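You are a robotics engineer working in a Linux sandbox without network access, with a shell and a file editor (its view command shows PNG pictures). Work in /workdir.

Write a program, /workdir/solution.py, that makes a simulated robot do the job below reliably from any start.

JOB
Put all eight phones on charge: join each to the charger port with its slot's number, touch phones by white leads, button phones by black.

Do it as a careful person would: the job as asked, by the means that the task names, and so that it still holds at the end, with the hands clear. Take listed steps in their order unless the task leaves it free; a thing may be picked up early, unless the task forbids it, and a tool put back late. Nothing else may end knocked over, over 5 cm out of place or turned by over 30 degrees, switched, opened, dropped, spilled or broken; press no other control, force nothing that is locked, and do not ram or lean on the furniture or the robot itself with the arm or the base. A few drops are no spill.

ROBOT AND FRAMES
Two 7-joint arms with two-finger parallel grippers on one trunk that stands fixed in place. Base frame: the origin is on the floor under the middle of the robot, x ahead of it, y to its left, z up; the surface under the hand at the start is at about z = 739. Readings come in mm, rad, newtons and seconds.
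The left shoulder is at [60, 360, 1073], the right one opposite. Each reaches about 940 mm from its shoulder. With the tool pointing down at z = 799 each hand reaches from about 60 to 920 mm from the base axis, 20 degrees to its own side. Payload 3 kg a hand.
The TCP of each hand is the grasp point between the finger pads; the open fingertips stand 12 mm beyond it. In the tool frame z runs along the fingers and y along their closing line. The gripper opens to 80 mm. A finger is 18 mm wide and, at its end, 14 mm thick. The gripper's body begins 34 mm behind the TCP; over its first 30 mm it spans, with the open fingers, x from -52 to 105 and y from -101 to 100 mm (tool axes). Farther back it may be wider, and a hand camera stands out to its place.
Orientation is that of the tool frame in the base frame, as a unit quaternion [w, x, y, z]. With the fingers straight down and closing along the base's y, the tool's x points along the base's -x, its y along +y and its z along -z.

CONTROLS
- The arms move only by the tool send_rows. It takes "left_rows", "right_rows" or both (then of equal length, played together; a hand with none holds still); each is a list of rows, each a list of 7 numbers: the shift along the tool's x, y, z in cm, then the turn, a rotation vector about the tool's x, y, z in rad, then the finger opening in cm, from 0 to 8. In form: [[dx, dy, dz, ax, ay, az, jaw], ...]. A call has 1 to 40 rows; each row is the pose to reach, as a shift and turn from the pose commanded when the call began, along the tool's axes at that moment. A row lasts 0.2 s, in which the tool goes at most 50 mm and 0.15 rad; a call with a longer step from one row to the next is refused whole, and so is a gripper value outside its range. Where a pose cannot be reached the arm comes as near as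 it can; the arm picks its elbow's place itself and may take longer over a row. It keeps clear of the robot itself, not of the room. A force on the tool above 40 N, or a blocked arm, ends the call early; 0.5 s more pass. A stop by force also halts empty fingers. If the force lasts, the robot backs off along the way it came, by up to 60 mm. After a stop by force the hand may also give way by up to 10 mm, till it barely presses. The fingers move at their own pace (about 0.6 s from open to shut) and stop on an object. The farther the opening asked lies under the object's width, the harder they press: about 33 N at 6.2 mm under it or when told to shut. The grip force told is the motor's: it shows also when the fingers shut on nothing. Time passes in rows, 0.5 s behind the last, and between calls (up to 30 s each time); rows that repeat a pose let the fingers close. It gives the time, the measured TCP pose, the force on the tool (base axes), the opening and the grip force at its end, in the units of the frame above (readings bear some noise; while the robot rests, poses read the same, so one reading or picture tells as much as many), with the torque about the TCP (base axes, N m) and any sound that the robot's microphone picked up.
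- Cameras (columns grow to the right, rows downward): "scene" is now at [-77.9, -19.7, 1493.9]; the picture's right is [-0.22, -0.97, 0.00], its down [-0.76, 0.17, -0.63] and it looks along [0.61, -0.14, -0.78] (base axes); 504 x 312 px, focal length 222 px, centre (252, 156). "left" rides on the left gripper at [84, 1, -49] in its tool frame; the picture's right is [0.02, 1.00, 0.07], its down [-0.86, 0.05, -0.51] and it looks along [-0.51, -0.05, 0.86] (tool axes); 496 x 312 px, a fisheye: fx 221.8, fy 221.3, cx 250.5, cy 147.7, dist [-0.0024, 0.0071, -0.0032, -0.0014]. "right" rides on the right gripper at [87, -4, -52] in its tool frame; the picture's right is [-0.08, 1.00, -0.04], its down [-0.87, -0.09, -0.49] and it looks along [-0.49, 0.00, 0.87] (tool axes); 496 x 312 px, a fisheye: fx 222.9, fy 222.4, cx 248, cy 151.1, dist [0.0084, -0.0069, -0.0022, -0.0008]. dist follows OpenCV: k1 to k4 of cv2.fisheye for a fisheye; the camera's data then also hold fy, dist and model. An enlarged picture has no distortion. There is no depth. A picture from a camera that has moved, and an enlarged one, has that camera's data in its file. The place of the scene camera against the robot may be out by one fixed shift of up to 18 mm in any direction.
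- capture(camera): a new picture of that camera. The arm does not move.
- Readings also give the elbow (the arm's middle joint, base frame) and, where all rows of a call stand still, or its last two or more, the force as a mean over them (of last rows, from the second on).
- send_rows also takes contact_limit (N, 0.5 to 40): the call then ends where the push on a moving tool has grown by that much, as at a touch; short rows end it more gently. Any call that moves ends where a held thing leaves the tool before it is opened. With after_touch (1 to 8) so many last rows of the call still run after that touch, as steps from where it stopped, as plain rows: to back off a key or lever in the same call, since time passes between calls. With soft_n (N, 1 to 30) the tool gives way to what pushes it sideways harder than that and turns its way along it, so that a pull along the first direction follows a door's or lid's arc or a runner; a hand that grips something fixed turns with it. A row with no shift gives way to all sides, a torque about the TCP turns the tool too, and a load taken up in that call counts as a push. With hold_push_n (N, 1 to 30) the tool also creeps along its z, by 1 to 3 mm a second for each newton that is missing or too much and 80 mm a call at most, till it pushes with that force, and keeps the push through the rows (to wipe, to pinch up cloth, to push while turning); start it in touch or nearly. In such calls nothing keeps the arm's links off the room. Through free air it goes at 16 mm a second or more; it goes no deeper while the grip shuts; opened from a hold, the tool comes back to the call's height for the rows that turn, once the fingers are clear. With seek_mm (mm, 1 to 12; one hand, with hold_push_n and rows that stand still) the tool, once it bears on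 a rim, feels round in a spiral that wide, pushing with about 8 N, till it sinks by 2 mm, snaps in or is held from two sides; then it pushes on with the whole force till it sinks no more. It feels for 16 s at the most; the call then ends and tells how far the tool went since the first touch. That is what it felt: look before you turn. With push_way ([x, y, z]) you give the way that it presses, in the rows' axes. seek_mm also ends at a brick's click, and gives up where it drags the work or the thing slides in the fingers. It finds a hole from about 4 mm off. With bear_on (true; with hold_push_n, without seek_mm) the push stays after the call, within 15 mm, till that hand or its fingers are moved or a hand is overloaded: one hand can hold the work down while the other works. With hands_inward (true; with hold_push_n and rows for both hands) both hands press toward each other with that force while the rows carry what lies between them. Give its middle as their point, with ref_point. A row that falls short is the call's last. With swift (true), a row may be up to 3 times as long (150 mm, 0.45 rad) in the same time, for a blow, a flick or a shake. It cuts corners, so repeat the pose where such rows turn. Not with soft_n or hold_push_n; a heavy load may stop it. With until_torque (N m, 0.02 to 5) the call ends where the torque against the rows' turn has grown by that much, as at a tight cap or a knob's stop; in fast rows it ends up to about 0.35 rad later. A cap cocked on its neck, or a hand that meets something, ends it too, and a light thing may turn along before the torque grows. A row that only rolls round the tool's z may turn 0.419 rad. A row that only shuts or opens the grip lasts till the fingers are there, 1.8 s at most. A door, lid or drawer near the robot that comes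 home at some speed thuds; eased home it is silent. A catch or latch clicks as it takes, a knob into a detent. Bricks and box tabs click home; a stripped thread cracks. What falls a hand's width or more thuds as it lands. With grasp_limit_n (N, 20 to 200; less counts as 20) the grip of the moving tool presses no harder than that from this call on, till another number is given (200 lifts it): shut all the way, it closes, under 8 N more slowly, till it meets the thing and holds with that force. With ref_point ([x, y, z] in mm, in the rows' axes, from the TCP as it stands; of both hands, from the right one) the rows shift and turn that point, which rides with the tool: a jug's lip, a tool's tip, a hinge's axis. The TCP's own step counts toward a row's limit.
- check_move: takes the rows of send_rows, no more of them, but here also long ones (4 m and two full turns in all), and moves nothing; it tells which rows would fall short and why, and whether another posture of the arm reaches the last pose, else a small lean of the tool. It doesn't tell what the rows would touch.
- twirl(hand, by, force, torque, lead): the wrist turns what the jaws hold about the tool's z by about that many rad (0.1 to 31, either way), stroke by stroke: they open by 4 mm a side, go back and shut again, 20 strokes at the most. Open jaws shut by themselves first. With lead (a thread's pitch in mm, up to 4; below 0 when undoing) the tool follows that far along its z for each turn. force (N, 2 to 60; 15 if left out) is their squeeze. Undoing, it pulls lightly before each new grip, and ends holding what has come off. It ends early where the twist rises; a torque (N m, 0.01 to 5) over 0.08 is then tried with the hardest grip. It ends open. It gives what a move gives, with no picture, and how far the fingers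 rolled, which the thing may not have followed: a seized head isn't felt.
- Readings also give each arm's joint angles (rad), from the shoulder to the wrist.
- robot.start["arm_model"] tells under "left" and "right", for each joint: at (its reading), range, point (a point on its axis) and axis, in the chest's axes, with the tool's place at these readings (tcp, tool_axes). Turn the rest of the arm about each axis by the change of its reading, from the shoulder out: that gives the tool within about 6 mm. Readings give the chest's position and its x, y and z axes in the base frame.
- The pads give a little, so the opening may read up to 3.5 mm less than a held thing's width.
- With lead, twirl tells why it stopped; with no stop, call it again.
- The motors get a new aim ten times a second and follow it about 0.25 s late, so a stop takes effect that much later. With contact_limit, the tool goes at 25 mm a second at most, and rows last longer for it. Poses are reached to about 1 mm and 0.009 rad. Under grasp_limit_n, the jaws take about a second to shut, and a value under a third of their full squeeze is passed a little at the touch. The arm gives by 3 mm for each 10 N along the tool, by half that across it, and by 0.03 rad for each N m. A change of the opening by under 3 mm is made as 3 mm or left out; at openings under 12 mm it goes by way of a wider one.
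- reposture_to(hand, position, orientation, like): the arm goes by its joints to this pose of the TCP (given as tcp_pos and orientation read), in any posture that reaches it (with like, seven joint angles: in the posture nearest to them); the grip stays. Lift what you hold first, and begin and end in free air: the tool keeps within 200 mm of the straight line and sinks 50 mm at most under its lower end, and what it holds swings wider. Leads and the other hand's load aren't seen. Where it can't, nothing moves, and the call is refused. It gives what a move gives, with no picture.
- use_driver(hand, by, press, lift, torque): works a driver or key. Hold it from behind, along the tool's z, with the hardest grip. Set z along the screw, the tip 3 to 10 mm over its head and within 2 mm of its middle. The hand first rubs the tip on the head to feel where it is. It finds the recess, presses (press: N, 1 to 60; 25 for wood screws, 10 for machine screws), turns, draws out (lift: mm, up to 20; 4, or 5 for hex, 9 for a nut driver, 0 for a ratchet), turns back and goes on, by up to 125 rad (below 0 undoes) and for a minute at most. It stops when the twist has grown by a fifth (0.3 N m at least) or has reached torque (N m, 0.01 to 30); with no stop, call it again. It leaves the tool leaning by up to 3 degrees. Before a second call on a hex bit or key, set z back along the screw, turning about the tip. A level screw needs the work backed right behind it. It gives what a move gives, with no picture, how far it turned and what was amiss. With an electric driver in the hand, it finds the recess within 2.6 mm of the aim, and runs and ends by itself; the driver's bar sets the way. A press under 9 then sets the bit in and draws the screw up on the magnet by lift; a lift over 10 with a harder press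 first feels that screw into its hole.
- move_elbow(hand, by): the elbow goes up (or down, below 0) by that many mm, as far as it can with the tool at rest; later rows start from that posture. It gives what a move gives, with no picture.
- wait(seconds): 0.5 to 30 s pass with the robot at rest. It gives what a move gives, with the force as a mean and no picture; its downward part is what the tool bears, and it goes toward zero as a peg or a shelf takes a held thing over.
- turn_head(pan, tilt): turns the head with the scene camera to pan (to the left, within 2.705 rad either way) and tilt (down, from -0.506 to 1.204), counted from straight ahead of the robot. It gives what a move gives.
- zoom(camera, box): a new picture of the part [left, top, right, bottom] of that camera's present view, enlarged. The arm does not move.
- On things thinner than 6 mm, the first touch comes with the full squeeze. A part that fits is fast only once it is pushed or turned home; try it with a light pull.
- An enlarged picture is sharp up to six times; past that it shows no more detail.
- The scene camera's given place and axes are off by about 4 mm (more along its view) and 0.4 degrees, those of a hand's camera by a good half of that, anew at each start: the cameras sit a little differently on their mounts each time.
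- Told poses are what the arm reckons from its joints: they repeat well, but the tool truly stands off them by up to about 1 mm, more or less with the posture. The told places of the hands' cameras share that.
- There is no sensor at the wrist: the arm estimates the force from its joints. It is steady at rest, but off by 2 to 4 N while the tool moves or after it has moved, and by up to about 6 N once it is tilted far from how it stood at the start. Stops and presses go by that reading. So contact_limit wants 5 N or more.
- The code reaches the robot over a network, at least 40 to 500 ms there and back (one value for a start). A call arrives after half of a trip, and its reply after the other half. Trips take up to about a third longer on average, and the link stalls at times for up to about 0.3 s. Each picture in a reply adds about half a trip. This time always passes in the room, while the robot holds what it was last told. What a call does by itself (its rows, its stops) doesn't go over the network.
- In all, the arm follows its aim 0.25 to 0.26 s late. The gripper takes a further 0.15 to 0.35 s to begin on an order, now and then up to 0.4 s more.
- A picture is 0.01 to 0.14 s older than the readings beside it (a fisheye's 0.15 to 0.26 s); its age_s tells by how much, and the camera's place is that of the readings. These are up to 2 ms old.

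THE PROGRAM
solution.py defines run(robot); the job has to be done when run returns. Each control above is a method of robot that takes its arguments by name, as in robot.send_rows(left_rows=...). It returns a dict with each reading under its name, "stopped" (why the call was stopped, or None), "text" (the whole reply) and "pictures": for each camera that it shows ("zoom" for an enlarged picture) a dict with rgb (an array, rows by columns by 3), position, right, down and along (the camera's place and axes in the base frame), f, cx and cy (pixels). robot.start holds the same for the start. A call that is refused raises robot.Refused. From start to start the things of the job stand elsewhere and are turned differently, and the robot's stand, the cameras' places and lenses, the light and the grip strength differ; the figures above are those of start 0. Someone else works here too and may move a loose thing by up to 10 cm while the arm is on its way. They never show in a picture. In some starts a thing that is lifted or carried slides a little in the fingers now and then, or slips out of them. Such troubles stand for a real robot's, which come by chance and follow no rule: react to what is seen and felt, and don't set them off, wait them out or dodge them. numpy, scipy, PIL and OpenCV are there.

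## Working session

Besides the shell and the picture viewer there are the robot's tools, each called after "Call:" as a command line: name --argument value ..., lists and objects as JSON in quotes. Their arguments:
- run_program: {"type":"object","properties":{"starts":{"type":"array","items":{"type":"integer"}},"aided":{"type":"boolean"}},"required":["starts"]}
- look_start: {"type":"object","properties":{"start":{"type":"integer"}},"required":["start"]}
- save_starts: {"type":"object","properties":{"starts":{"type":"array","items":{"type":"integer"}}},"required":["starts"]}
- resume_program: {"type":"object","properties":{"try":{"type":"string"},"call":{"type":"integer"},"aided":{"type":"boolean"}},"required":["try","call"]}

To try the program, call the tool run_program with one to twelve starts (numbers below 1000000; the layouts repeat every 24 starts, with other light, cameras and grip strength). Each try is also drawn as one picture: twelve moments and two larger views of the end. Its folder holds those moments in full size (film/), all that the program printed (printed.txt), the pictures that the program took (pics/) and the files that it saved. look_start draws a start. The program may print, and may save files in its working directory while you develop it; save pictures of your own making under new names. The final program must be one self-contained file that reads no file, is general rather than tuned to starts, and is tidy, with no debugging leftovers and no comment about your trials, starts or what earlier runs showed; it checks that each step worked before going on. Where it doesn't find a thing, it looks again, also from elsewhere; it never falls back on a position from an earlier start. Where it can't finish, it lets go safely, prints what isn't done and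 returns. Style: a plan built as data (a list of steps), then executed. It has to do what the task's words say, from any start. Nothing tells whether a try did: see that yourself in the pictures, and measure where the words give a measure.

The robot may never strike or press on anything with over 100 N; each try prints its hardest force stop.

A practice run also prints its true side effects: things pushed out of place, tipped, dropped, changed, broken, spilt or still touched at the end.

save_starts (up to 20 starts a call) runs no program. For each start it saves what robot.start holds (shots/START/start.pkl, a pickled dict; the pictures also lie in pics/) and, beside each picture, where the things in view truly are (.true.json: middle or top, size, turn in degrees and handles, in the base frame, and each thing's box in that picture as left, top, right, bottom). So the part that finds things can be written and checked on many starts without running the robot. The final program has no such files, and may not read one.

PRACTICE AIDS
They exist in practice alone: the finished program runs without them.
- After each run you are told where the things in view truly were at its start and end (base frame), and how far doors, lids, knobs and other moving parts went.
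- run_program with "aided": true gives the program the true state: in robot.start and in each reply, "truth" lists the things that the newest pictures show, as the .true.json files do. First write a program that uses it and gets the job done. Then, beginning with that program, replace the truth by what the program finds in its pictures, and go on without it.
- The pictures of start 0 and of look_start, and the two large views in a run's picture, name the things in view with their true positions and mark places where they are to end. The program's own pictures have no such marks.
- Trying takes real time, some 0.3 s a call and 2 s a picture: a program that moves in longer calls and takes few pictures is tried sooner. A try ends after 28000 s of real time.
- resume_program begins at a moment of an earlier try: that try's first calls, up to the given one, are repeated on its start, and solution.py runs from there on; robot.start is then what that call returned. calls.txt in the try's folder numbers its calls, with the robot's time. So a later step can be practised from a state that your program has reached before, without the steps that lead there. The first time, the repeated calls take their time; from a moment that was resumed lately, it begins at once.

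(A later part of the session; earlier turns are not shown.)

```bash
cd /workdir && cat parts/65_chart.py; cat dev/mk.py dev/sub.py dev/sum.py dev/lg.py
```

```text
# ---------------------------------------------------------------- finding the leads

MAP = grid(np.arange(-230, 330), np.arange(-520, 520), [4])[:, :, 0]
OVER_LANE, OVER_SIDE, OVER_BACK = vec(0, 215, 390), vec(110, 230, 390), vec(185, 90, 410)


def hidden(points, eye, boxes):
    """Which points have one of the boxes between them and the eye."""
    result = np.zeros(points.shape[:-1], bool)
    for row in boxes:
        ends = [(row[:3] + way * (row[3:6] + 2) - points) / (eye - points + 1e-6) for way in (-1, 1)]
        result |= np.minimum(*ends).max(-1).clip(0) < np.maximum(*ends).min(-1)
    return result


def plug_pattern(kind, on_edge):
    """Points on and around a lying plug, and how much of each it covers."""
    width, pin_width = (kind.thick + 1, kind.pin_thick + 1) if on_edge else (kind.width, kind.pin_width)
    points = grid(np.arange(-46, 23), span(14, 1), [0]).reshape(-1, 3)
    x, y = points[:, 0], np.abs(points[:, 1])
    half = np.select([x > kind.pin, x > 0, x >= -BODY, x >= -BODY - SLEEVE],
                     [-9, pin_width / 2, width / 2 + 0.3, 2.8], 1.7)
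    cover = cv2.GaussianBlur(np.clip(half - y + 0.5, 0, 1).reshape(69, 29), (0, 0), 0.9).ravel()
    near = (x < kind.pin + 8) & (y < np.where(x < -BODY - SLEEVE, 7, width / 2 + 5))
    return points[near], cover[near]


class Chart:
    """The bench from above, a pixel to the mm, with the leads that stand out from it."""

    def __init__(self, views):
        image, total = np.zeros(MAP.shape), np.zeros(MAP.shape[:2])
        for view in views:
            pixels = view.pixels(MAP)
            weight = np.clip(np.minimum(pixels, view.size - 1 - pixels).min(-1) / 30, 0, 1)
            weight *= (view.focal / 500) ** 4
            image += view.at_pixels(pixels, 0.7) * weight[..., None]
            total += weight
        eye = views[0].place
        self.side = int(np.sign(eye[1]))
        screens = [*CHARGER, RACK, *PHONES + ball((BODY + SLEEVE) * EZ, 0), MAINS_CORD]
        self.seen = (total > 0) & ~hidden(MAP, eye, screens)
        self.seen &= MAP[..., 1] * self.side > np.where(MAP[..., 0] < -30, -110, -40)
        self.bench = self.seen & ((MAP[..., :2] > BENCH_TOP[0]) & (MAP[..., :2] < BENCH_TOP[1])).all(-1)
        self.image = image / (total[..., None] + 1e-9)
        red, green, blue = np.moveaxis(np.log(self.image + 8), -1, 0)
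        self.bright = self.standing_out((green + blue) / 2)
        self.dark = self.standing_out(-red)
        self.grey = self.standing_out(blue - red)
        self.cords = {"white": self.bright.clip(0, 1),
                      "black": np.sqrt(self.dark.clip(0) * (self.grey + 0.03).clip(0))}
        covered = (self.bright > 0.45) | (self.grey * (self.dark.clip(0) + 0.3) > 0.08)
        self.clutter = np.float32(covered & self.bench)
        self.chargers, self.ends, self.traced = [], [], {}

    def standing_out(self, layer):
        """A layer less the bare bench around each point."""
        usual = np.median(layer[self.bench])
        coded = np.where(self.bench, np.clip(128 + 110 * (layer - usual), 0, 255),
                         255 * (MAP.sum(-1) % 2))
        ground = (cv2.medianBlur(coded.astype(np.uint8), 51) - 127.5) / 110 + usual
        return ((layer - ground) * self.seen).astype(np.float32)

    @staticmethod
    def read(layer, points):
        return sample(layer, (points - MAP[0, 0])[..., 1::-1])

    def plug_near(self, spot, kind, colour, on_edge):
        """The plug of that kind which matches best around a spot."""
        layer = self.bright if colour == "white" else self.grey
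        points, cover = plug_pattern(kind, on_edge)
        points = points + BODY / 2 * EX
        yaw = 0.0
        for shifts, turns, stride in ((grid(span(21, 3), span(2, 2), [0]), span(180, 10), 3),
                                      (grid(span(2, 1), span(1.5, 0.75), [0]), span(8, 2), 1)):
            shifts, yaws = shifts.reshape(-1, 3), yaw + np.radians(turns)
            across = np.swapaxes(turn(yaws[:, None] * EZ), 1, 2)
            values = self.read(layer, spot + (shifts[:, None] + points[::stride]) @ across[:, None])
            values = values.clip(-0.05)
            likeness = (unit(values - values.mean(-1, keepdims=True))
                        @ unit(cover[::stride] - cover[::stride].mean()))
            i, j = np.unravel_index(likeness.argmax(), likeness.shape)
            spot, yaw = spot + shifts[j] @ across[i], yaws[i]
        place = vec(*spot[:2], kind.thick / 2) + BODY / 2 * heading(yaw)
        return Plug(kind, colour, place, yaw, likeness[i, j])

    def likely_plugs(self, colour):
        """What looks like loose plugs of one colour."""
        layer, faintest = (self.bright, 0.4) if colour == "white" else (self.grey, 0.1)
        disc = cv2.getStructuringElement(cv2.MORPH_ELLIPSE, (7, 7))
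        thick = cv2.GaussianBlur(cv2.morphologyEx(layer * self.bench, cv2.MORPH_OPEN, disc), (0, 0), 6)
        peaks = (thick == cv2.dilate(thick, np.ones((9, 9)))) & (thick > faintest / 2)
        found = [self.plug_near(spot, kind, colour, on_edge)
                 for spot in MAP[peaks][np.argsort(-thick[peaks])[:40]]
                 for kind in (CHARGER_PLUG, PHONE_PLUGS[colour]) for on_edge in (False, True)]
        kept = []
        for plug in sorted(found, key=lambda plug: -plug.likeness):
            tail = plug.at(np.arange(-45, -10)[:, None])
            is_white = np.median(self.read(self.bright, tail)) > 0.45
            apart = [np.linalg.norm(plug.at(-BODY / 2) - other.at(-BODY / 2)) for other in kept]
            whole = self.read(np.float32(self.seen), plug.at(vec(3, -12, -27)[:, None])).min() > 0.5
            if plug.likeness > 0.72 and whole and is_white == (colour == "white") and min(apart, default=99) > 10:
                kept.append(plug)
        return kept

    def trace(self, plug, end=None):
        """The cord from a plug on, in steps of 4 mm, and how plainly it shows (up to an end plug)."""
        layer, in_sight = self.cords[plug.colour], np.float32(self.bench)
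        full = np.median(self.read(layer, plug.at(-BODY - SLEEVE - np.arange(8)[:, None]))) + 1e-3
        tracks, angles, scores = plug.at(-BODY - SLEEVE)[None, None], vec(plug.yaw + np.pi), vec(0)
        bends, last_bends, arrivals = span(0.45, 0.05), vec(0), []
        for step in range(1, int(CORD / 4) + 5):
            tried = angles[:, None] + bends
            points, aside = tracks[:, -1:] + 4 * heading(tried), 4 * heading(tried + np.pi / 2)
            on, left, right = (np.minimum(self.read(layer, points + way * aside) / full, 1.1)
                               for way in (0, 1, -1))
            gain = np.where(self.read(in_sight, points) > 0.5, on - 0.4 * np.minimum(left, right), 0.55)
            totals = scores[:, None] + gain - 2 * bends ** 2 - 12 * (bends - last_bends[:, None]) ** 2
            if end:
                to_go = np.linalg.norm(points - end.at(-BODY - SLEEVE), axis=-1)
                totals -= 0.3 * (to_go - max(CORD + 8 - 4 * step, 5)).clip(0)
            order = np.argsort(-totals, axis=None)[:4000]
            cells = np.rint(np.dstack([points[..., :2] / 2.5, tried / 0.2])).reshape(-1, 3)[order]
            order = order[np.sort(np.unique(cells @ (1e6, 1e3, 1), return_index=True)[1])[:700]]
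            i, j = np.unravel_index(order, totals.shape)
            tracks = np.concatenate([tracks[i], points[i, j, None]], 1)
            angles, scores, last_bends = tried[i, j], totals[i, j], bends[j]
            if end and abs(4 * step - CORD) < 20:
                there = (to_go[i, j] < 5) & (np.cos(angles - end.yaw) > 0.8)
                arrivals += list(zip(tracks[there], scores[there] / step))
        return max(arrivals, key=lambda arrival: arrival[1], default=(tracks[0], 0.0))

    def cord(self, plug):
        """Points along a plug and its cord, 4 mm apart."""
        if plug not in self.traced:
            self.traced[plug] = np.vstack([plug.at(-np.arange(0, BODY + SLEEVE, 4)[:, None]), self.trace(plug)[0]])
        return self.traced[plug]

    def partner(self, plug):
        """The end that the cord from a charger plug leads to, if it shows."""
        scores = {end: self.trace(plug, end)[1] for end in self.ends}
        note("partners", plug.place[:2].round(), [round(float(t), 2) for t in scores.values()])  # dev
        return max((end for end in scores if scores[end] > 0.7), key=scores.get, default=None)

    def others(self, plug):
        """Where leads lie, but for the one with this plug."""
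        cord, layer = self.cord(plug), self.clutter.copy()
        far_plug = cord[-1] + unit(cord[-1] - cord[-5]) * vec(-12, 24)[:, None]
        for line, width in ((cord, 8), (plug.at(vec(8, -20)[:, None]), 22), (far_plug, 22)):
            cv2.polylines(layer, [np.int32(np.rint(line - MAP[0, 0]))[:, 1::-1].copy()], False, 0, width)
        return layer

    def crossings(self, plug):
        """How far behind a plug's front other leads lie on its lead, or may do so."""
        cord = self.cord(plug)
        line = np.linspace(cord[:-1], cord[1:], 4, False, axis=1).reshape(-1, 3)
        aside = np.cross(EZ, unit(np.gradient(line, axis=0)))
        layer = self.cords[plug.colour]
        alike = self.others(plug) * (layer > 0.5 * np.median(self.read(layer, line)))
        left, right = (self.read(alike, line + way * aside) > 0.5 for way in (7, -7))
        crossed = (left | right) & np.all([np.convolve(side, np.ones(61), "same") > 1 for side in (left, right)], 0)
        if plug.colour == "black":
            section = self.read(self.bright * self.bench, line + span(2, 1)[:, None, None] * aside)
            crossed |= (section.max(0) > 0.45) & (section.min(0) > 0.2 * np.median(section.min(0)))
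        return 4 + np.flatnonzero(crossed[4:int(CORD)])

    def littered(self, centre, yaw, along, across, but=None):
        """How many square mm of leads lie in two strips beside a line, but for the lead with a given plug."""
        points = grid(np.arange(*along), np.r_[np.arange(*across), -np.arange(*across)], [0])
        points = centre + points.reshape(-1, 3) @ turn(EZ * yaw).T
        return int(np.sum(self.read(self.others(but) if but else self.clutter, points) > 0.5))


def survey(arms, side, stand, colour):
    """Chart one side of the bench with its plugs of one colour, by that side's arm if it reaches the stand."""
    pose = stand * (1, side, 1), attitude(side * np.pi / 2, 0.2)
    tiles = [(50, 200, 340), (-75, 90, 165), (-75, 340, 165), (180, 340, 165), (200, 120, 165)]
    for arm in sorted(arms, key=lambda arm: arm.side != side):
        goals = arm.postures([pose], WITH_CORDS)
        if len(goals):
            arm.other.park()
        if arm.travel(goals):
            chart = Chart([arm.look(vec(x, side * y, 0), radius) for x, y, radius in tiles])
            cv2.imwrite(f"chart{'RLL'[side + 1]}{CALLS[0]:04d}.png", chart.image[::-1, ::-1, ::-1].astype(np.uint8))  # dev
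            for likely in chart.likely_plugs(colour)[:6]:
                plug, score = recognise([arm.look(likely.at(-10), 60)], likely, vec(5, 3, 0, 1.57, 0.2, 0.12))
                if plug.likeness + score > 1.25:
                    (chart.chargers if plug.kind is CHARGER_PLUG else chart.ends).append(replace(plug, pitch=0.0))
            note("plugs", [(p.kind.width, *p.place[:2].round().astype(int).tolist(), round(np.degrees(p.yaw)), round(np.degrees(p.roll)), round(float(p.likeness), 2)) for p in chart.chargers + chart.ends])  # dev
            return chart
    return None


"""mk.py [run call] [extra.py]: builds solution.py, with the state for a resume"""
import sys,glob,base64,re
a=sys.argv[1:]
src=''.join(open(f).read() for f in sorted(glob.glob('/workdir/parts/*.py')))
if a and a[-1].endswith('.py'): src+='\n'+open(a.pop()).read()
if a:
    run,call=a[0],int(a[1])
    n=max(k for k in (int(re.findall(r'state(\d+)',f)[0]) for f in glob.glob(f'/workdir/runs/{run}/state*.pkl')) if k<=call)
    src=src.replace('RESUME = None',f'RESUME = ({call}, {base64.b64encode(open(f"/workdir/runs/{run}/state{n}.pkl","rb").read())!r})')
    print('state',n)
compile(src,'solution.py','exec')
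open('/workdir/solution.py','w').write(src)
def sub(f,*pairs):
    s=open('/workdir/parts/'+f).read()
    for a,b in zip(pairs[::2],pairs[1::2]):
        assert s.count(a)==1,(f,a,s.count(a)); s=s.replace(a,b)
    open('/workdir/parts/'+f,'w').write(s)
def between(f,a,b,new):
    s=open('/workdir/parts/'+f).read(); assert s.count(a)==1,(a,s.count(a)); i=s.index(a); j=s.index(b,i+1) if b else len(s)
    open('/workdir/parts/'+f,'w').write(s[:i]+new+s[j:])
"""sum.py RUN [starts]: one compact line of events for each try"""
import sys,glob,re
CODES={"free end":"END","met something above the b":"MET","do not hold":"HOLD","not where":"GONE","another kind":"KIND","was stopped":"STOP","not go in":"NOGO","not snap":"NOSNAP","has room":"ROOM","laid ready":"READY","to be seen":"NONE"}
for f in sorted(glob.glob(f'/workdir/runs/{sys.argv[1]}_start*/log.txt'),key=lambda f:int(re.findall(r'start(\d+)',f)[0])):
    s=re.findall(r'start(\d+)',f)[0]
    if sys.argv[2:] and s not in sys.argv[2:]: continue
    out=[];probes=0;cur=None;seen={}
    for l in open(f):
        m=re.match(r'\[(\d+) (\d+)s\] +(.*)',l)
        if not m: continue
        c,t,x=m.groups(); w=x.split()
        if x.startswith('STEP connect'):
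            if w[2]!=cur: out.append(f'#{w[2]}@{c}'); seen={}
            cur=w[2]
        elif w[0]=='rock':
            if out[-1]!='r': out.append('r')
        elif w[0]=='probe': probes+=1
        elif w[0]=='SEATED': out.append(('C' if w[1]=='16' else 'P')+(str(probes) if probes>1 else '')); probes=0
        elif w[0]=='move_lead': out.append('m' if w[3]=='16' else 's')
        elif w[0]=='SETBACK': out.append(f'!{c}:'+next((v for k,v in CODES.items() if k in x),' '.join(w[1:]).replace('the ','')[:20])); probes=0
        elif w[0] in('UNPLUG','PRESS','REFUSED','CANNOT','STOPPED','SHORT','FORCE','PULLED','MOVED','EMPTY','HEARD','ROLLED'):
            if w[0] in seen: out[seen[w[0]]]=out[seen[w[0]]].rstrip('+')+'+'
            else: seen[w[0]]=len(out); out.append(f'{w[0]}@{c}')
    print(s,f'({t}s):',re.sub(r'\b([ms]) (?=[ms]\b)',r'\1',' '.join(out)))
"""lg.py RUN START FROM TO [regex]: the log, compact"""
import sys,re
run,s,a,b=sys.argv[1:5]; pat=sys.argv[5] if sys.argv[5:] else '^(?!fit|partners|plans)'
for l in open(f'/workdir/runs/{run}_start{s}/log.txt'):
    m=re.match(r'\[(\d+) (\d+)s\] +(.*)',l)
    if m and int(a)<=int(m.group(1))<=int(b) and re.search(pat,m.group(3)):
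        x=re.sub(r'(-?\d{2,})\.\d*',lambda k:str(round(float(k.group(0)))),m.group(3)); x=re.sub(r'([1-9]\.\d)\d',r'\1',x)
        print(m.group(1),re.sub(r' +',' ',x).replace('[ ','[').replace(' ]',']')[:200])
```

```bash
cd /workdir && sed -n 1,330p parts/70_handle.py
```

```text
# ---------------------------------------------------------------- seeing a plug

def outermost(width, thick, radius, way):
    """The point of a rounded cross-section that lies farthest in a direction."""
    return np.sign(way) * vec(0, width / 2 - radius, thick / 2 - radius) + radius * way


def plug_edges(kind, eyes, whole=True):
    """The outlines (n, m, 2, 3) of a plug, or of its front, from the eyes (n, 3), all in its own frame."""
    toward = unit(eyes * (0, 1, 1))
    aside = np.cross(toward, EX)
    body, pin = (kind.width, kind.thick, BODY_ROUND), (kind.pin_width, kind.pin_thick, kind.pin_round)
    tip = np.subtract(pin, kind.pin_round * vec(1, 1, 0.5))
    tip_ridge = outermost(*tip, toward) * np.sign(kind.pin - eyes[:, :1]) + kind.pin * EX
    front_ridge = np.where(eyes[:, :1] > 0, outermost(*pin, toward), outermost(*body, toward))
    back_ridge = outermost(*body, toward) - BODY_ROUND * toward - BODY * EX
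    edges = []
    for way in (aside, -aside):
        side, pin_side = outermost(*body, way), outermost(*pin, way)
        edges += [(side - near * EX, side - far * EX)
                  for near, far in ((1, 4), (4, 7), (7, 12), (12, 17), (17, 22))[:5 if whole else 2]]
        edges += [(pin_side + x * EX, pin_side + (x + 0.33 * kind.pin) * EX) for x in kind.pin * vec(0.22, 0.55)]
        edges += [(tip_ridge, outermost(*tip, way) + kind.pin * EX),
                  (front_ridge, np.where(eyes[:, :1] > 0, pin_side, side))]
        edges += [(back_ridge, side - BODY_ROUND * way - BODY * EX),
                  (2.65 * way - (BODY + 2) * EX, 2.3 * way - (BODY + SLEEVE - 1) * EX)] * whole
    return np.moveaxis(np.array(edges), 2, 0)


def fit_plug(views, kind, pose, limits, doubts=0.01, front_only=()):
    """The plug's pose near a given one, and how well it shows; some views may show its front only.

    The limits are shifts along its axes and turns about them, counted at the middle of its body.
    Where views of its front are to tell its distance, the third shift runs along the first view's sight.
    """
    ways = np.array([*pose[1].T[:2], unit(pose[0] - views[0].place) if front_only else pose[1][:, 2]])

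    def poses(values):
        axes = pose[1] @ turn(values[:, 3:] * (0, 1, 1)) @ turn(values[:, 3:] * (1, 0, 0))
        return pose[0] + (values[:, :3] - BODY / 2 * EX) @ ways + BODY / 2 * axes[..., 0], axes

    def outline(view, values):
        places, axes = poses(values)
        eyes = ((view.place - places)[:, None] @ axes)[:, 0]
        edges = plug_edges(kind, eyes, view not in front_only)
        return places[:, None, None] + edges @ np.swapaxes(axes, 1, 2)[:, None]

    values, score = fit_outline(views, outline, limits, limits[:2].max(), doubts)
    found = tuple(part[0] for part in poses(values[None]))
    note("fit", views[0].picture["call"], kind.width, score, values[:3], np.degrees(values[3:]))  # dev
    keep(f"fit{views[0].picture['call']}" if pose[1][2, 0] < -0.8 else f"lie{kind.width:.0f}_{views[0].picture['call']}", (*views, kind.width, found, pose, limits))  # dev
    return found, score


def recognise(views, plug, *stages):
    """The lying plug that the views show near a supposed one, fitted within ever closer limits, and how well."""
    fits = []
    for kind in (CHARGER_PLUG, PHONE_PLUGS[plug.colour]):
        place, axes = plug.pose
        for limits in stages:
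            (place, axes), score = fit_plug(views, kind, (vec(*place[:2], 6.5), axes), limits)
        yaw, pitch, roll = Rotation.from_matrix(axes).as_euler("ZYX")
        fits.append((Plug(kind, plug.colour, place, yaw, plug.likeness, pitch, roll), score))
    best = max(fits, key=lambda fit: fit[1])[0]; note("identify" if len(stages) == 1 else "lies", plug.colour, plug.kind.width, plug.likeness, "is", best.kind.width, *[f[1] for f in fits], best.place, np.degrees([best.yaw, best.pitch, best.roll]))  # dev
    return max(fits, key=lambda fit: fit[1] + 0.005 * (fit[0].kind is plug.kind))


def look_closer(arm, plug, above):
    """The plug as it shows from two places above it."""
    forward, aside = (unit(axis * (1, 1, 0)) for axis in above[1].T[:2])
    shifts = [-55 * forward + 25 * aside, -55 * forward - 25 * aside, 45 * aside, -45 * aside, 45 * forward]
    views = []
    for pose in next((pair for pair in ([shifted(above, shift), above] for shift in shifts)
                      if arm.can_follow(pair, 12)), [above]):
        if not arm.follow([pose], jaw=70):
            raise Setback("the hand met something above the plug")
        views.append(arm.look(plug.at(-9), 36))
    plug, score = recognise(views, plug, vec(7, 6, 3.3, 1.57, 0.2, 0.15), vec(2, 2, 3.3, 1.57, 0.25, 0.06))
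    if score < 0.3:
        raise Setback("the plug is not where it was")
    return plug


# ---------------------------------------------------------------- taking hold of a lead

PADS_GIVE = 0.5
SHORT_END = 115.0   # a lead held farther behind its plug hangs down by both ends
AT_WALL = 190.0
# Turn and lift of a hand that takes a plug by its front and leaves the rest of it to the other hand.
FLAT_STANCES = [(0, -0.1), (np.pi, 0), (0, 0.25), (np.pi, -0.25), (0, 0.45)]
EDGE_STANCES = [(0, -0.3), (0, -0.1)]
# Turn, opening and drawback of a hand that takes a cord.
CORD_STANCES = [(0, 9, 230), *((skew, 17 + 22 * abs(np.tan(skew)), 134 + 50 * abs(skew)) for skew in span(0.75, 0.25))]


def finger_drop(tool):
    """How far the fingers reach under the TCP."""
    return 12 * abs(tool[2, 2]) + 9 * abs(tool[2, 0])


@dataclass
class Hold:
    """A place to take a lead, so far behind the root of a plug's pin; yaw is the way toward its tip.

    With a jaw of 0 the shut fingers come down beside the cord, to rake it along.
    """
    plug: Plug
    behind: float
    centre: np.ndarray
    yaw: float
    skew: float
    lift: float
    jaw: float

    def tool(self, turned, lift):
        return attitude(self.yaw + self.skew + turned, lift)

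    def pose(self, centre=None, turned=0.0):
        tool = self.tool(turned, self.lift)
        centre = self.centre if centre is None else centre
        return vec(*(centre - 5 * tool[:, 2])[:2], finger_drop(tool)), tool

    @property
    def opening(self):
        return [raised(self.pose(), 100), self.pose()]

    def litter(self, chart):
        """How much of any lead lies where the fingers come down."""
        return chart.littered(self.centre, self.yaw + self.skew, (-10, 11), (self.jaw / 2 - 1, self.jaw / 2 + 15))

    def has_room(self, obstacles):
        return hand_gap(self.pose(), obstacles, self.jaw) > (2 if 0 < self.jaw < 15 else 4)

    def snags(self, crossings):
        """Whether a lead that lies across would catch in the cord's bend as this one is lifted."""
        return any(min(self.behind, FOLD) - 35 < behind < max(self.behind, FOLD) + 35 for behind in crossings)


def front_holds(chart, plug, obstacles):
    holds = [Hold(plug, 5 * abs(lift) - 2.5, plug.at(2.5 - 5 * abs(lift)), plug.yaw, skew, lift, plug.kind.width + 9)
             for skew, lift in (EDGE_STANCES if plug.on_edge else FLAT_STANCES)]
    note("front", plug.kind.width, plug.place, np.degrees(plug.yaw), [(h.litter(chart), round(hand_gap(h.pose(), obstacles))) for h in holds])  # dev
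    return [hold for hold in holds if hold.litter(chart) < 10 and hold.has_room(obstacles)]


def any_holds(chart, plug, obstacles):
    """The places on a plug and its cord where the hand has room, each with its drawback."""
    cord = chart.cord(plug)
    grips = [(60, Hold(plug, 11, plug.at(-11), plug.yaw, 0, 0, plug.kind.width + 9))]
    for i in range(12, 94, 2):
        behind, yaw = 4 * i, bearing(cord[i - 2] - cord[i + 2])
        if chart.read(chart.clutter, cord[i - 2:i + 3]).min() < 0.5:
            continue
        alone = chart.littered(cord[i], yaw, (-14, 15), (0.5, 9), plug) < 12
        for skew, jaw, drawback in CORD_STANCES if alone and behind < 280 else ():
            drawback += behind if behind <= SHORT_END else 160 + 1.5 * abs(behind - FOLD)
            grips.append((drawback, Hold(plug, behind, cord[i], yaw, skew, 0, jaw)))
        if AT_WALL < cord[i, 0] < cord[int(FOLD / 2) - i, 0] - 15 and abs(np.sin(yaw)) > 0.7:
            inside = cord[i] + (12 + 14 * abs(np.cos(yaw))) * EX
            grips.append((400 + 0.3 * abs(behind - FOLD), Hold(plug, FOLD, inside, np.pi, 0, 0, 0)))
    holds = []
    for drawback, grip in grips:
        litter = grip.litter(chart)
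        for lift in (0, 0.25, -0.25, -0.45) if litter < (130 if grip.behind < BODY else 10 if grip.jaw else 40) else ():
            holds += [(drawback + 2 * litter + abs(lift) * (100 + 400 * abs(grip.skew)),
                       replace(grip, skew=grip.skew + flip, lift=lift)) for flip in (0, np.pi)]
    return [(drawback, hold) for drawback, hold in holds if hold.has_room(obstacles)]


def check_grip(arm, kind=None):
    """Make sure that the fingers hold a plug of that kind (the right ones by its edges), or any part of a lead."""
    least, most = (kind.thick - 1.8, np.hypot(kind.width, kind.thick)) if kind else (0.4, 19)
    least = kind.width - 2.3 if kind and arm.name == "right" else least
    if not least < arm.opening < most:
        raise Setback("the fingers do not hold what they should")


def close_on(arm, kind=None):
    arm.glide(jaw=0, rest=2)
    note("closed", arm.name, kind and kind.width, arm.opening, arm.reading("finger_force"), arm.force)  # dev
    check_grip(arm, kind)


def reach_and_close(arm, poses, jaw, kind=None):
    """Go along the poses and shut the fingers on a plug, or else draw back."""
    arm.glide(jaw=jaw, rest=3)
    try:
        if not arm.follow(poses[1:], pace=5, contact_limit=10):
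            raise Setback("the fingers met something on their way to the plug")
        close_on(arm, kind)
    except Setback:
        arm.glide(jaw=jaw, rest=2)
        arm.follow(poses[-2::-1])
        raise


def take_hold(arm, hold, kind=None):
    """From above a hold, feel the way down to the bench and shut the fingers; returns how high they stand."""
    if hold.behind < BODY:
        plug = hold.plug = look_closer(arm, hold.plug, raised(hold.pose(), 70))
        hold.centre, hold.yaw, hold.jaw = plug.at(-hold.behind), plug.yaw, plug.kind.width + 9
        if kind not in (None, plug.kind):
            raise Setback("the plug is of another kind")
    pose = hold.pose()
    arm.glide(jaw=hold.jaw, rest=3)
    if arm.follow([raised(pose, 30), raised(pose, 20), raised(pose, 12)]):
        arm.follow([raised(pose, -6)], pace=1.0, contact_limit=6)
    rise = arm.measured()[0][2] - pose[0][2] + (0.7 if hold.behind < BODY else 0.3)
    note("touch", rise, arm.force)  # dev
    if rise > 6.5:
        raise Setback("the fingers met something above the bench")
    arm.follow([raised(pose, rise)])
    if hold.jaw:
        close_on(arm, kind)
    return rise


def carry(arm, stops, kind=None):
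    """Take what the fingers hold through poses or postures."""
    for stop in stops:
        if isinstance(stop, tuple):
            arrived = arm.follow([stop])
        else:
            arrived = arm.swing(stop) or not arm.reply["stopped"] and arm.follow([arm.linkage.pose(stop)])
        if not arrived:
            raise Setback("the hand was stopped with the lead")
        if "pop" in arm.reply.get("heard", ""):
            raise Setback("the lead was pulled out of its port")
        if np.linalg.norm(arm.force) > 9: note("FORCE", arm.force)  # dev
        check_grip(arm, kind)


def release(arm):
    """Open the fingers and go up. A cord is let go from a little height, or it may spring up onto a finger."""
    if arm.opening < 6:
        arm.glide(vec(*arm.position[:2], max(arm.position[2], 52)), pace=10)
    arm.glide(jaw=min(max(arm.opening + 10, 20), 80), rest=3)
    arm.glide(arm.position + 15 * EZ)
    room = gap(placed(HAND[FINGERS], arm.position, arm.tool), HAND[FINGERS, 3], FIXTURES)
    arm.glide(jaw=np.clip(10 + 2 * room, arm.jaw, 80), rest=3)
    arm.glide(vec(*arm.position[:2], max(arm.position[2], 112)), pace=30)


def lay_down(arm, pose):
    """Lower a lead gently to the bench, or till its cord is taut, and let go."""
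    arm.follow([pose], pace=5, contact_limit=8)
    if np.linalg.norm(arm.position - pose[0]) > 12: note("EARLY", arm.position - pose[0], arm.force)  # dev
    release(arm)


def put_down(arm, places):
    """Take the lead by some places to a spot on the bench and let go of it, if there is a way."""
    note("PUT DOWN", arm.name, arm.opening, places[-1])  # dev
    arm.other.park()
    for turned in (0, 0.8, -0.8, 1.6, -1.6):
        tool = turn(EZ * turned) @ plumb(arm.tool)
        low = places[-1] + 38 * EZ, tool
        through = [(arm.position + vec(-40, 0, 60), plumb(arm.tool)), *((place, tool) for place in places[:-1])]
        chain = arm.onward(through, [raised(low, 70), low])
        if chain:
            carry(arm, chain)
            return lay_down(arm, low)


# ---------------------------------------------------------------- from hand to hand

SLANT = 0.6   # of the right hand's fingers against the plug, so that its cord passes the gripper
IN_HAND = turn(EY * SLANT) @ vec(-2, 0, 25), turn(EY * SLANT) @ np.column_stack([EZ, -EY, EX])


def meetings(place):
    """Poses in which a plug can pass from the left hand to the right, with its cord hanging between them."""
    between = turn(EX * (np.pi / 2 - SLANT) / 2) @ np.column_stack([-EZ, EX, -EY])
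    return [(place + ahead * EX, turn(EY * tilt) @ between) for tilt in (0.9, 1.15, 0.65, -0.7) for ahead in (0, 25)]


def drawn_back(pose):
    return shifted(pose, -70 * pose[1][:, 2])


def taking(meeting):
    """The right hand's way to a plug that is held out: square to its face, which keeps the cord behind the fingers."""
    pose = holding(meeting, IN_HAND)
    return [shifted(pose, 60 * meeting[1][:, 2]), pose]


def roll_in_grip(plug, opening):
    """How a plug is rolled between the fingers: mostly flat or on edge, but it may jam by its corners."""
    kind, rolls = plug.kind, np.radians(span(90, 3))
    across = np.column_stack([0 * rolls, np.cos(rolls), np.sin(rolls)])
    widths = 2 * np.sum(outermost(kind.width, kind.thick, BODY_ROUND, across) * across, 1)
    doubts = (((widths - PADS_GIVE - opening) / 0.4) ** 2 + (np.sin(rolls - plug.roll) / 0.3) ** 2
              + 4 * (np.abs(np.sin(2 * rolls)) > 0.01))
    return np.pi / 4 * (opening > kind.width + 0.8) if kind.pin_round else rolls[doubts.argmin()]


def held_pose(plug, tool_pose, roll=0.0):
    """The pose in the tool frame that a lying plug takes when the fingers shut on it."""
    place, axes = relative(plug.pose, tool_pose)
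    along = unit(axes[:, 0] * (1, 0, 1))
    squared = np.column_stack([along, EY, np.cross(along, EY)])
    return place * (1, 0, 1), squared @ turn(EX * roll)


def offers(hold, held, start, place):
    """Ways for the left hand from a hold, by a start, to a meeting; each with the plug's pose there."""
    tool, rolls = hold.tool(0, 0), np.radians(range(0, 360, 90 if hold.plug.kind.pin_round else 180))
    for meeting in meetings(place):
        sides = [holding((meeting[0], meeting[1] @ turn(EX * roll)), held) for roll in rolls]
        offer = max(sides, key=lambda pose: pose[1][:, 2] @ (meeting[1][:, 2] - 0.5 * EZ))
        taker = [ball(*sphere) for sphere in zip(placed(HAND, *holding(meeting, IN_HAND)), HAND[:, 3])]
        least = wrapped(bearing(plumb(offer[1])[:, 0]) - bearing(tool[:, 0]))
        for turned in (least, least - np.copysign(2 * np.pi, least)) if hand_gap(offer, taker[16:]) > 5 else ():
            through = [(start + share * (meeting[0] - start), turn(EZ * share * turned) @ tool)
                       for share in np.linspace(0, 1, 4)]
            yield Way(hold.opening, through, [offer, drawn_back(offer)]), meeting


def hold_out(arm, hold, start, place):
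    """From above a plug, take it by its front and hold it out at a meeting; returns its pose there."""
    kind = hold.plug.kind
    take_hold(arm, hold, kind)
    held = held_pose(hold.plug, arm.measured(), roll_in_grip(hold.plug, arm.opening))
    if roll_in_grip(hold.plug, arm.opening): note("ROLLED", np.degrees(roll_in_grip(hold.plug, arm.opening)))  # dev
    carry(arm, hold.opening[:1], kind)
    for way, meeting in offers(hold, held, start, place):
        chain = arm.onward(way.through, way.ending)
        if chain and len(arm.other.postures(taking(meeting))):
            carry(arm, chain, kind)
            note("offered", meeting[0], arm.opening, arm.joints)  # dev
```

```bash
cd /workdir && sed -n 330,610p parts/70_handle.py
```

```text
            note("offered", meeting[0], arm.opening, arm.joints)  # dev
            return meeting
    raise Setback("the hands can't meet")


def take_over(arm, kind, meeting, way_on):
    """Take the plug from the other hand; returns the postures that lead to the ending of its way on."""
    giver, opening = arm.other, taking(meeting)
    chain = begin(arm, Way(opening, [(meeting[0], plumb(opening[0][1])), *way_on.through], way_on.ending))
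    reach_and_close(arm, opening, kind.width + 14, kind)
    giver.glide(jaw=giver.opening + 10, rest=2)
    giver.follow([drawn_back((giver.position, giver.tool))])
    giver.park()
    return chain


# ---------------------------------------------------------------- plugging in

UPRIGHT = np.column_stack([-EZ, -EY, -EX])
PROBES = [(0, 0), (0, 0), (0, 0), (1.3, 0), (-1.3, 0), (0, 1.3), (0, -1.3), (2.6, 0), (-2.6, 0)]
HOVER = 7.0


def poised(mouth, kind, held, depth=0.0):
    """The tool's pose that has the plug upright with its tip that deep in the mouth."""
    roll = np.arctan2(held[1][1, 2], -held[1][1, 1]) if kind.pin_round else 0
    return holding((mouth + (kind.pin - depth) * EZ, UPRIGHT @ turn(EX * roll)), held)


def way_in(mouth, kind, stops):
    """The right hand's last poses: by some places of the plug's tip beside the mouth, down to the seat."""
    return [shifted(poised(mouth, kind, IN_HAND), stop) for stop in [*stops, -kind.pin * EZ]]


def watch(arm, mouth):
    """Put the left hand where its camera sees a mouth from the side."""
    for azimuth in (1.4, 1.5, 1.25):
        toward = -np.cos(0.45) * heading(azimuth) - np.sin(0.45) * EZ
        across = unit(np.cross(toward, EZ))
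        upright = np.column_stack([across, np.cross(toward, across), toward])
        stands = [holding((mouth - distance * toward, upright @ turn(EZ * roll)), (arm.lens_place, arm.lens_axes))
                  for distance in (320, 400) for roll in np.pi + vec(0, 0.8, -0.8, 1.6, -1.6)]
        for stand in stands:
            if arm.travel(arm.postures([stand], WITH_CORDS + [row + ball(0 * EZ, 25) for row in arm.other.bulk()])):
                note("watch", azimuth, stand[0], arm.joints)  # dev
                return
    raise Setback("the left hand can't watch the plug go in")


class Insertion:
    """The right hand seats the plug that it holds, guided by the cameras of both hands."""

    def __init__(self, arm, kind, mouth):
        self.arm, self.kind, self.mouth = arm, kind, mouth
        self.held = IN_HAND
        self.stand_off = (self.tip - mouth)[0]
        self.in_charger = kind is CHARGER_PLUG
        self.mouth_shows = True   # whether the side view last showed the mouth in its place
        self.background = self.side_view()

    @property
    def tip(self):
        place, axes = nested(self.arm.measured(), self.held)
        return place + self.kind.pin * axes[:, 0]

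    @property
    def sunk(self):
        return self.mouth[2] - self.tip[2]

    def poise(self, depth, aside=(0, 0), pace=2):
        self.arm.follow([poised(self.mouth + vec(*aside, 0), self.kind, self.held, depth)], pace=pace)

    def side_view(self):
        return self.arm.other.look(self.mouth + vec(-6, 0, 16), 38)

    def sight(self):
        """See how the plug stands to the mouth, and take that as the way it is held; False if it doesn't show."""
        arm, kind = self.arm, self.kind
        own, side = views = arm.look((self.mouth + self.tip) / 2 + 12 * EZ, 33), self.side_view()
        for view, hand, limits in zip(views, (arm, arm.other), (vec(0, 1.4, 2), vec(2.8, 0, 2.5))):
            errors = hand.sight_errors[self.in_charger]
            if self.sunk < -4:
                found, score = find_rim(view, self.mouth, kind.rim, limits)
                ray = unit(self.mouth - view.place)
                if score > (0.5 if self.in_charger else 0.37):
                    errors.append(np.cross(ray, np.cross(found - self.mouth, ray)))
                self.mouth_shows = score > 0.37
                note("  mouth", errors[-1], score)  # dev
            view.place, view.keen = view.place - np.median(errors[-3:], 0), True
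        side.take_away(self.background)
        pose, roll = nested(arm.measured(), self.held), 0.84 * (arm.opening > kind.width)
        pose, _ = fit_plug([own], kind, pose, vec(11, 3.5, 0, roll, 0, 0.1), vec(5, 1, 1, 1, 1, 3) / 100)
        pose, score = fit_plug(views, kind, pose, vec(1.5, 0.3, 12, 0, 0.6, 0.01), vec(1, 1, 30, 1, 40, 1) / 100, [side])
        if score > 0.55:
            self.held = relative(pose, arm.measured())
        return score > 0.55

    def push_on(self, unloaded, most, travel):
        """Push down step by step till the force has grown that much; True once the plug snaps home."""
        arm = self.arm
        for _ in range(int(travel / 2.5)):
            if ("snap" in arm.heard or np.linalg.norm(arm.force - unloaded) > most or self.sunk > self.kind.pin + 7
                    or not arm.glide(arm.position - 2.5 * EZ, pace=1.5)):
                break
            note("  push", self.sunk, arm.force, arm.opening)  # dev
        return "snap" in arm.heard

    def rock(self):
        """Tip a jammed plug a little each way, till it slips on; True if it snaps home."""
        arm, sunk = self.arm, self.sunk
        position, tool = arm.position, arm.tool
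        pivot = self.tip + position - arm.measured()[0]
        for axis in (EY, -EY, EX, -EX, 0 * EZ):
            tilt = turn(0.045 * axis)
            arm.follow([(pivot + tilt @ (position - pivot), tilt @ tool)], rest=1)
            note("  rock", axis, self.sunk, arm.force)  # dev
            if "snap" in arm.heard or self.sunk > sunk + 1.5:
                break
        return "snap" in arm.heard

    def sweep(self, attempt):
        """Skim the tip over the mouth, to push aside a cord that lies across it; later attempts go farther, both ways."""
        if not self.in_charger:
            way = [(9, -24), (-3, 13)] if attempt % 2 else [(9, 24), (-3, -13)]
        elif attempt % 2:
            way = [(20, 14), (-26, 14), (-26, 3), (0, 2.5)]
        else:
            way = [(-38, 14), (22, 14), (22, 3), (0, 2.5)] if attempt else [(-38, 12), (7, 2.5)]
        for depth, (x, y) in [(-14, way[0]), (-1.4, way[0]), *((-0.8, place) for place in way[1:])]:
            self.poise(depth, (max(x, self.stand_off), y), pace=6)

    def probe(self, aside, entered):
        """Lower the plug and push, harder once it has entered; True if it snaps home, and is still lightly pressed."""
        arm, pin = self.arm, self.kind.pin
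        self.poise(-1.0 if self.in_charger else -1.9, aside)
        aim = 2 * vec(*aside) - (self.tip - self.mouth)[:2]
        self.poise(-1.0 if self.in_charger else -1.3, aim)
        unloaded = arm.force
        self.poise(5, aim, pace=1.5)
        note("  probe", aside, self.sunk, arm.force - unloaded, self.tip - self.mouth)  # dev
        snapped = self.push_on(unloaded, 13, pin + 10) or (entered or self.sunk > 1.2) and (
            self.push_on(unloaded, 18, pin + 5) or self.rock() or self.push_on(unloaded, 27, pin + 3))
        if snapped:
            arm.glide(arm.position - 2 * EZ, pace=1)
            note("SEATED", self.kind.width, aside, self.sunk, (arm.force - unloaded)[2], self.tip - self.mouth)  # dev
        arm.glide(vec(*arm.position[:2], arm.measured()[0][2] - 2.5 * snapped), pace=4)
        return snapped

    def loosen(self):
        """Open the fingers just clear of the plug, away from its neighbour."""
        arm = self.arm
        arm.glide(arm.position + 0.7 * EY, jaw=max(arm.opening + 3.3, 12.2), rest=2)

    def press_home(self):
        """Press on the back of a plug that stands part of the way in."""
        arm = self.arm
        note("PRESS HOME", self.sunk)  # dev
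        height, above = arm.position[2], self.tip + (self.kind.pin + BODY + 2) * EZ - arm.tool @ vec(9, 0, 12)
        self.loosen()
        arm.glide(vec(*arm.position[:2], above[2]), above, pace=5)
        arm.glide(jaw=6.2, rest=3)
        snapped = self.push_on(arm.force, 29, self.kind.pin + 14)
        arm.glide(above, pace=5)
        arm.glide(above - 22 * EX, vec(above[0] - 22, above[1], height), pace=8, jaw=14)
        return snapped

    def hover(self):
        """Bring the plug over the mouth till two sights agree; False if the hand can't seat it as it is held."""
        arm, crowded = self.arm, self.in_charger
        self.sight()
        for _ in range(3):
            place, tool = poised(self.mouth, self.kind, self.held, 0.6 * self.kind.pin)
            askew = np.linalg.norm(self.held[1][:, 0] - IN_HAND[1][:, 0])
            if (place[2] - finger_drop(tool) < self.mouth[2] or askew > (0.6 if crowded else 0.35)
                    or askew > 0.25 and not arm.can_follow([(place, tool)], -3)):
                note("ASKEW", place, askew)  # dev
                self.held = IN_HAND
                return False
            if crowded and self.tip[0] < self.mouth[0] - 8:
                self.poise(-HOVER, (-18, 2.5), pace=6)
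            self.poise(-HOVER, (0, 2.5 * crowded), pace=6)
            expected = self.tip
            if self.sight() and np.linalg.norm(self.tip - expected) < 2.2:
                break
            note("RESIGHT", self.tip - expected)  # dev
        return True

    def seat(self, above, near):
        """From a pose above the mouth, by one near it, bring the plug in; True if it snaps home.

        A phone comes up with a plug that has caught in it, so the hand rises no farther till the mouth shows.
        """
        arm, pin, caught = self.arm, self.kind.pin, False
        arm.heard = ""
        for attempt, aside in enumerate(PROBES):
            if not caught:
                carry(arm, [above, near] if attempt else [near], self.kind)
                if not self.hover():
                    continue
                if attempt or not self.kind.pin_round:
                    self.sweep(attempt)
            if self.probe((0, 0) if caught else aside, caught):
                return True
            felt = self.sunk
            if (felt > max(pin / 2, 3.5) - 2 and self.sight() and max(pin / 2, 3.5) < self.sunk < min(felt + 2, pin + 1)
                    and np.linalg.norm((self.tip - self.mouth)[:2]) < 3):
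                return self.press_home()
            note("  no snap, sunk", felt, self.sunk, self.tip - self.mouth)  # dev
            arm.glide(arm.position + (HOVER + np.clip(felt, self.sunk, 12)) * EZ, pace=2)
            if not self.in_charger:
                self.sight()
                caught = not self.mouth_shows
                if caught: note("CAUGHT")  # dev
        if caught:
            self.poise(1)
        return caught and self.press_home()

    def let_go(self):
        """Draw the fingers back off the plug, let its cord fall free, and straighten the hand on the way up."""
        arm, in_charger = self.arm, self.in_charger
        if not arm.jaw:
            self.loosen()
            arm.glide(arm.position + (vec(-30, 0, 6) if in_charger else vec(-20, 0, 4)), pace=8)
        with suppress(Setback):
            arm.other.park()
        for jaw in (38, 59, 80) if in_charger else ():
            arm.glide(arm.position + 12 * EY, jaw=jaw, rest=1)
        self.back_out(*([(-30, 90, 280), (40, -15, 65)] if in_charger else [(-55, 10, 170), (0, 0, 30)]))

    def back_out(self, clear, slack):
        """Go up gently by one shift; where a cord holds a finger back, tip it off at the other."""
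        arm = self.arm
        position, tool = arm.position, arm.tool
        way = [(position + shift, turn(EY * angle) @ tool)
               for shift, angle in (((-12, 4, 45), 0.1), ((-26, 10, 128), 0.4), (clear, 0.5))]
        for roll in (0.3, -0.3, 0.5, -0.5):
            if arm.follow(way, pace=6, contact_limit=7) or not arm.reply["stopped"]:
                return
            note("HOOKED", arm.position, arm.force)  # dev
            tipped = position + slack, turn(EZ * roll) @ tool
            arm.follow([tipped], pace=6, jaw=12, contact_limit=12)
            way = [raised(tipped, 130), way[-1]]
        raise Setback("a cord holds the hand back")


def pull_out(arm, port):
    """Draw a plug out of its port by its sleeve."""
    sleeve = port + vec(-3, 0, BODY + 14), attitude(np.pi, 0)
    opening = [shifted(sleeve, shift) for shift in ((-50, 0, 120), (-26, 0, 20), (-26, 0, 0), (0, 0, 0))]
    note("UNPLUG")  # dev
    arm.other.park()
    if not arm.travel(arm.postures(opening)):
        raise Setback("the hand finds no way to the port")
    reach_and_close(arm, opening, 15)
    arm.follow([raised(sleeve, 24)], pace=2)
    if "pop" in arm.heard:
        carry(arm, opening[:1])
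    else:
        release(arm)


def plug_in(arm, kind, chain, ending, mouth):
    """Carry the plug in the right hand to a mouth and seat it there."""
    *approach, near, _ = ending
    carry(arm, [*chain, *approach], kind)
    watch(arm.other, mouth)
    insertion = Insertion(arm, kind, mouth)
    seated = insertion.seat(approach[-1], near)
    if seated or arm.jaw:
        insertion.let_go()
    else:
        arm.follow([near, *approach[::-1]])
    if not seated:
        raise Setback("the plug does not go in")
```

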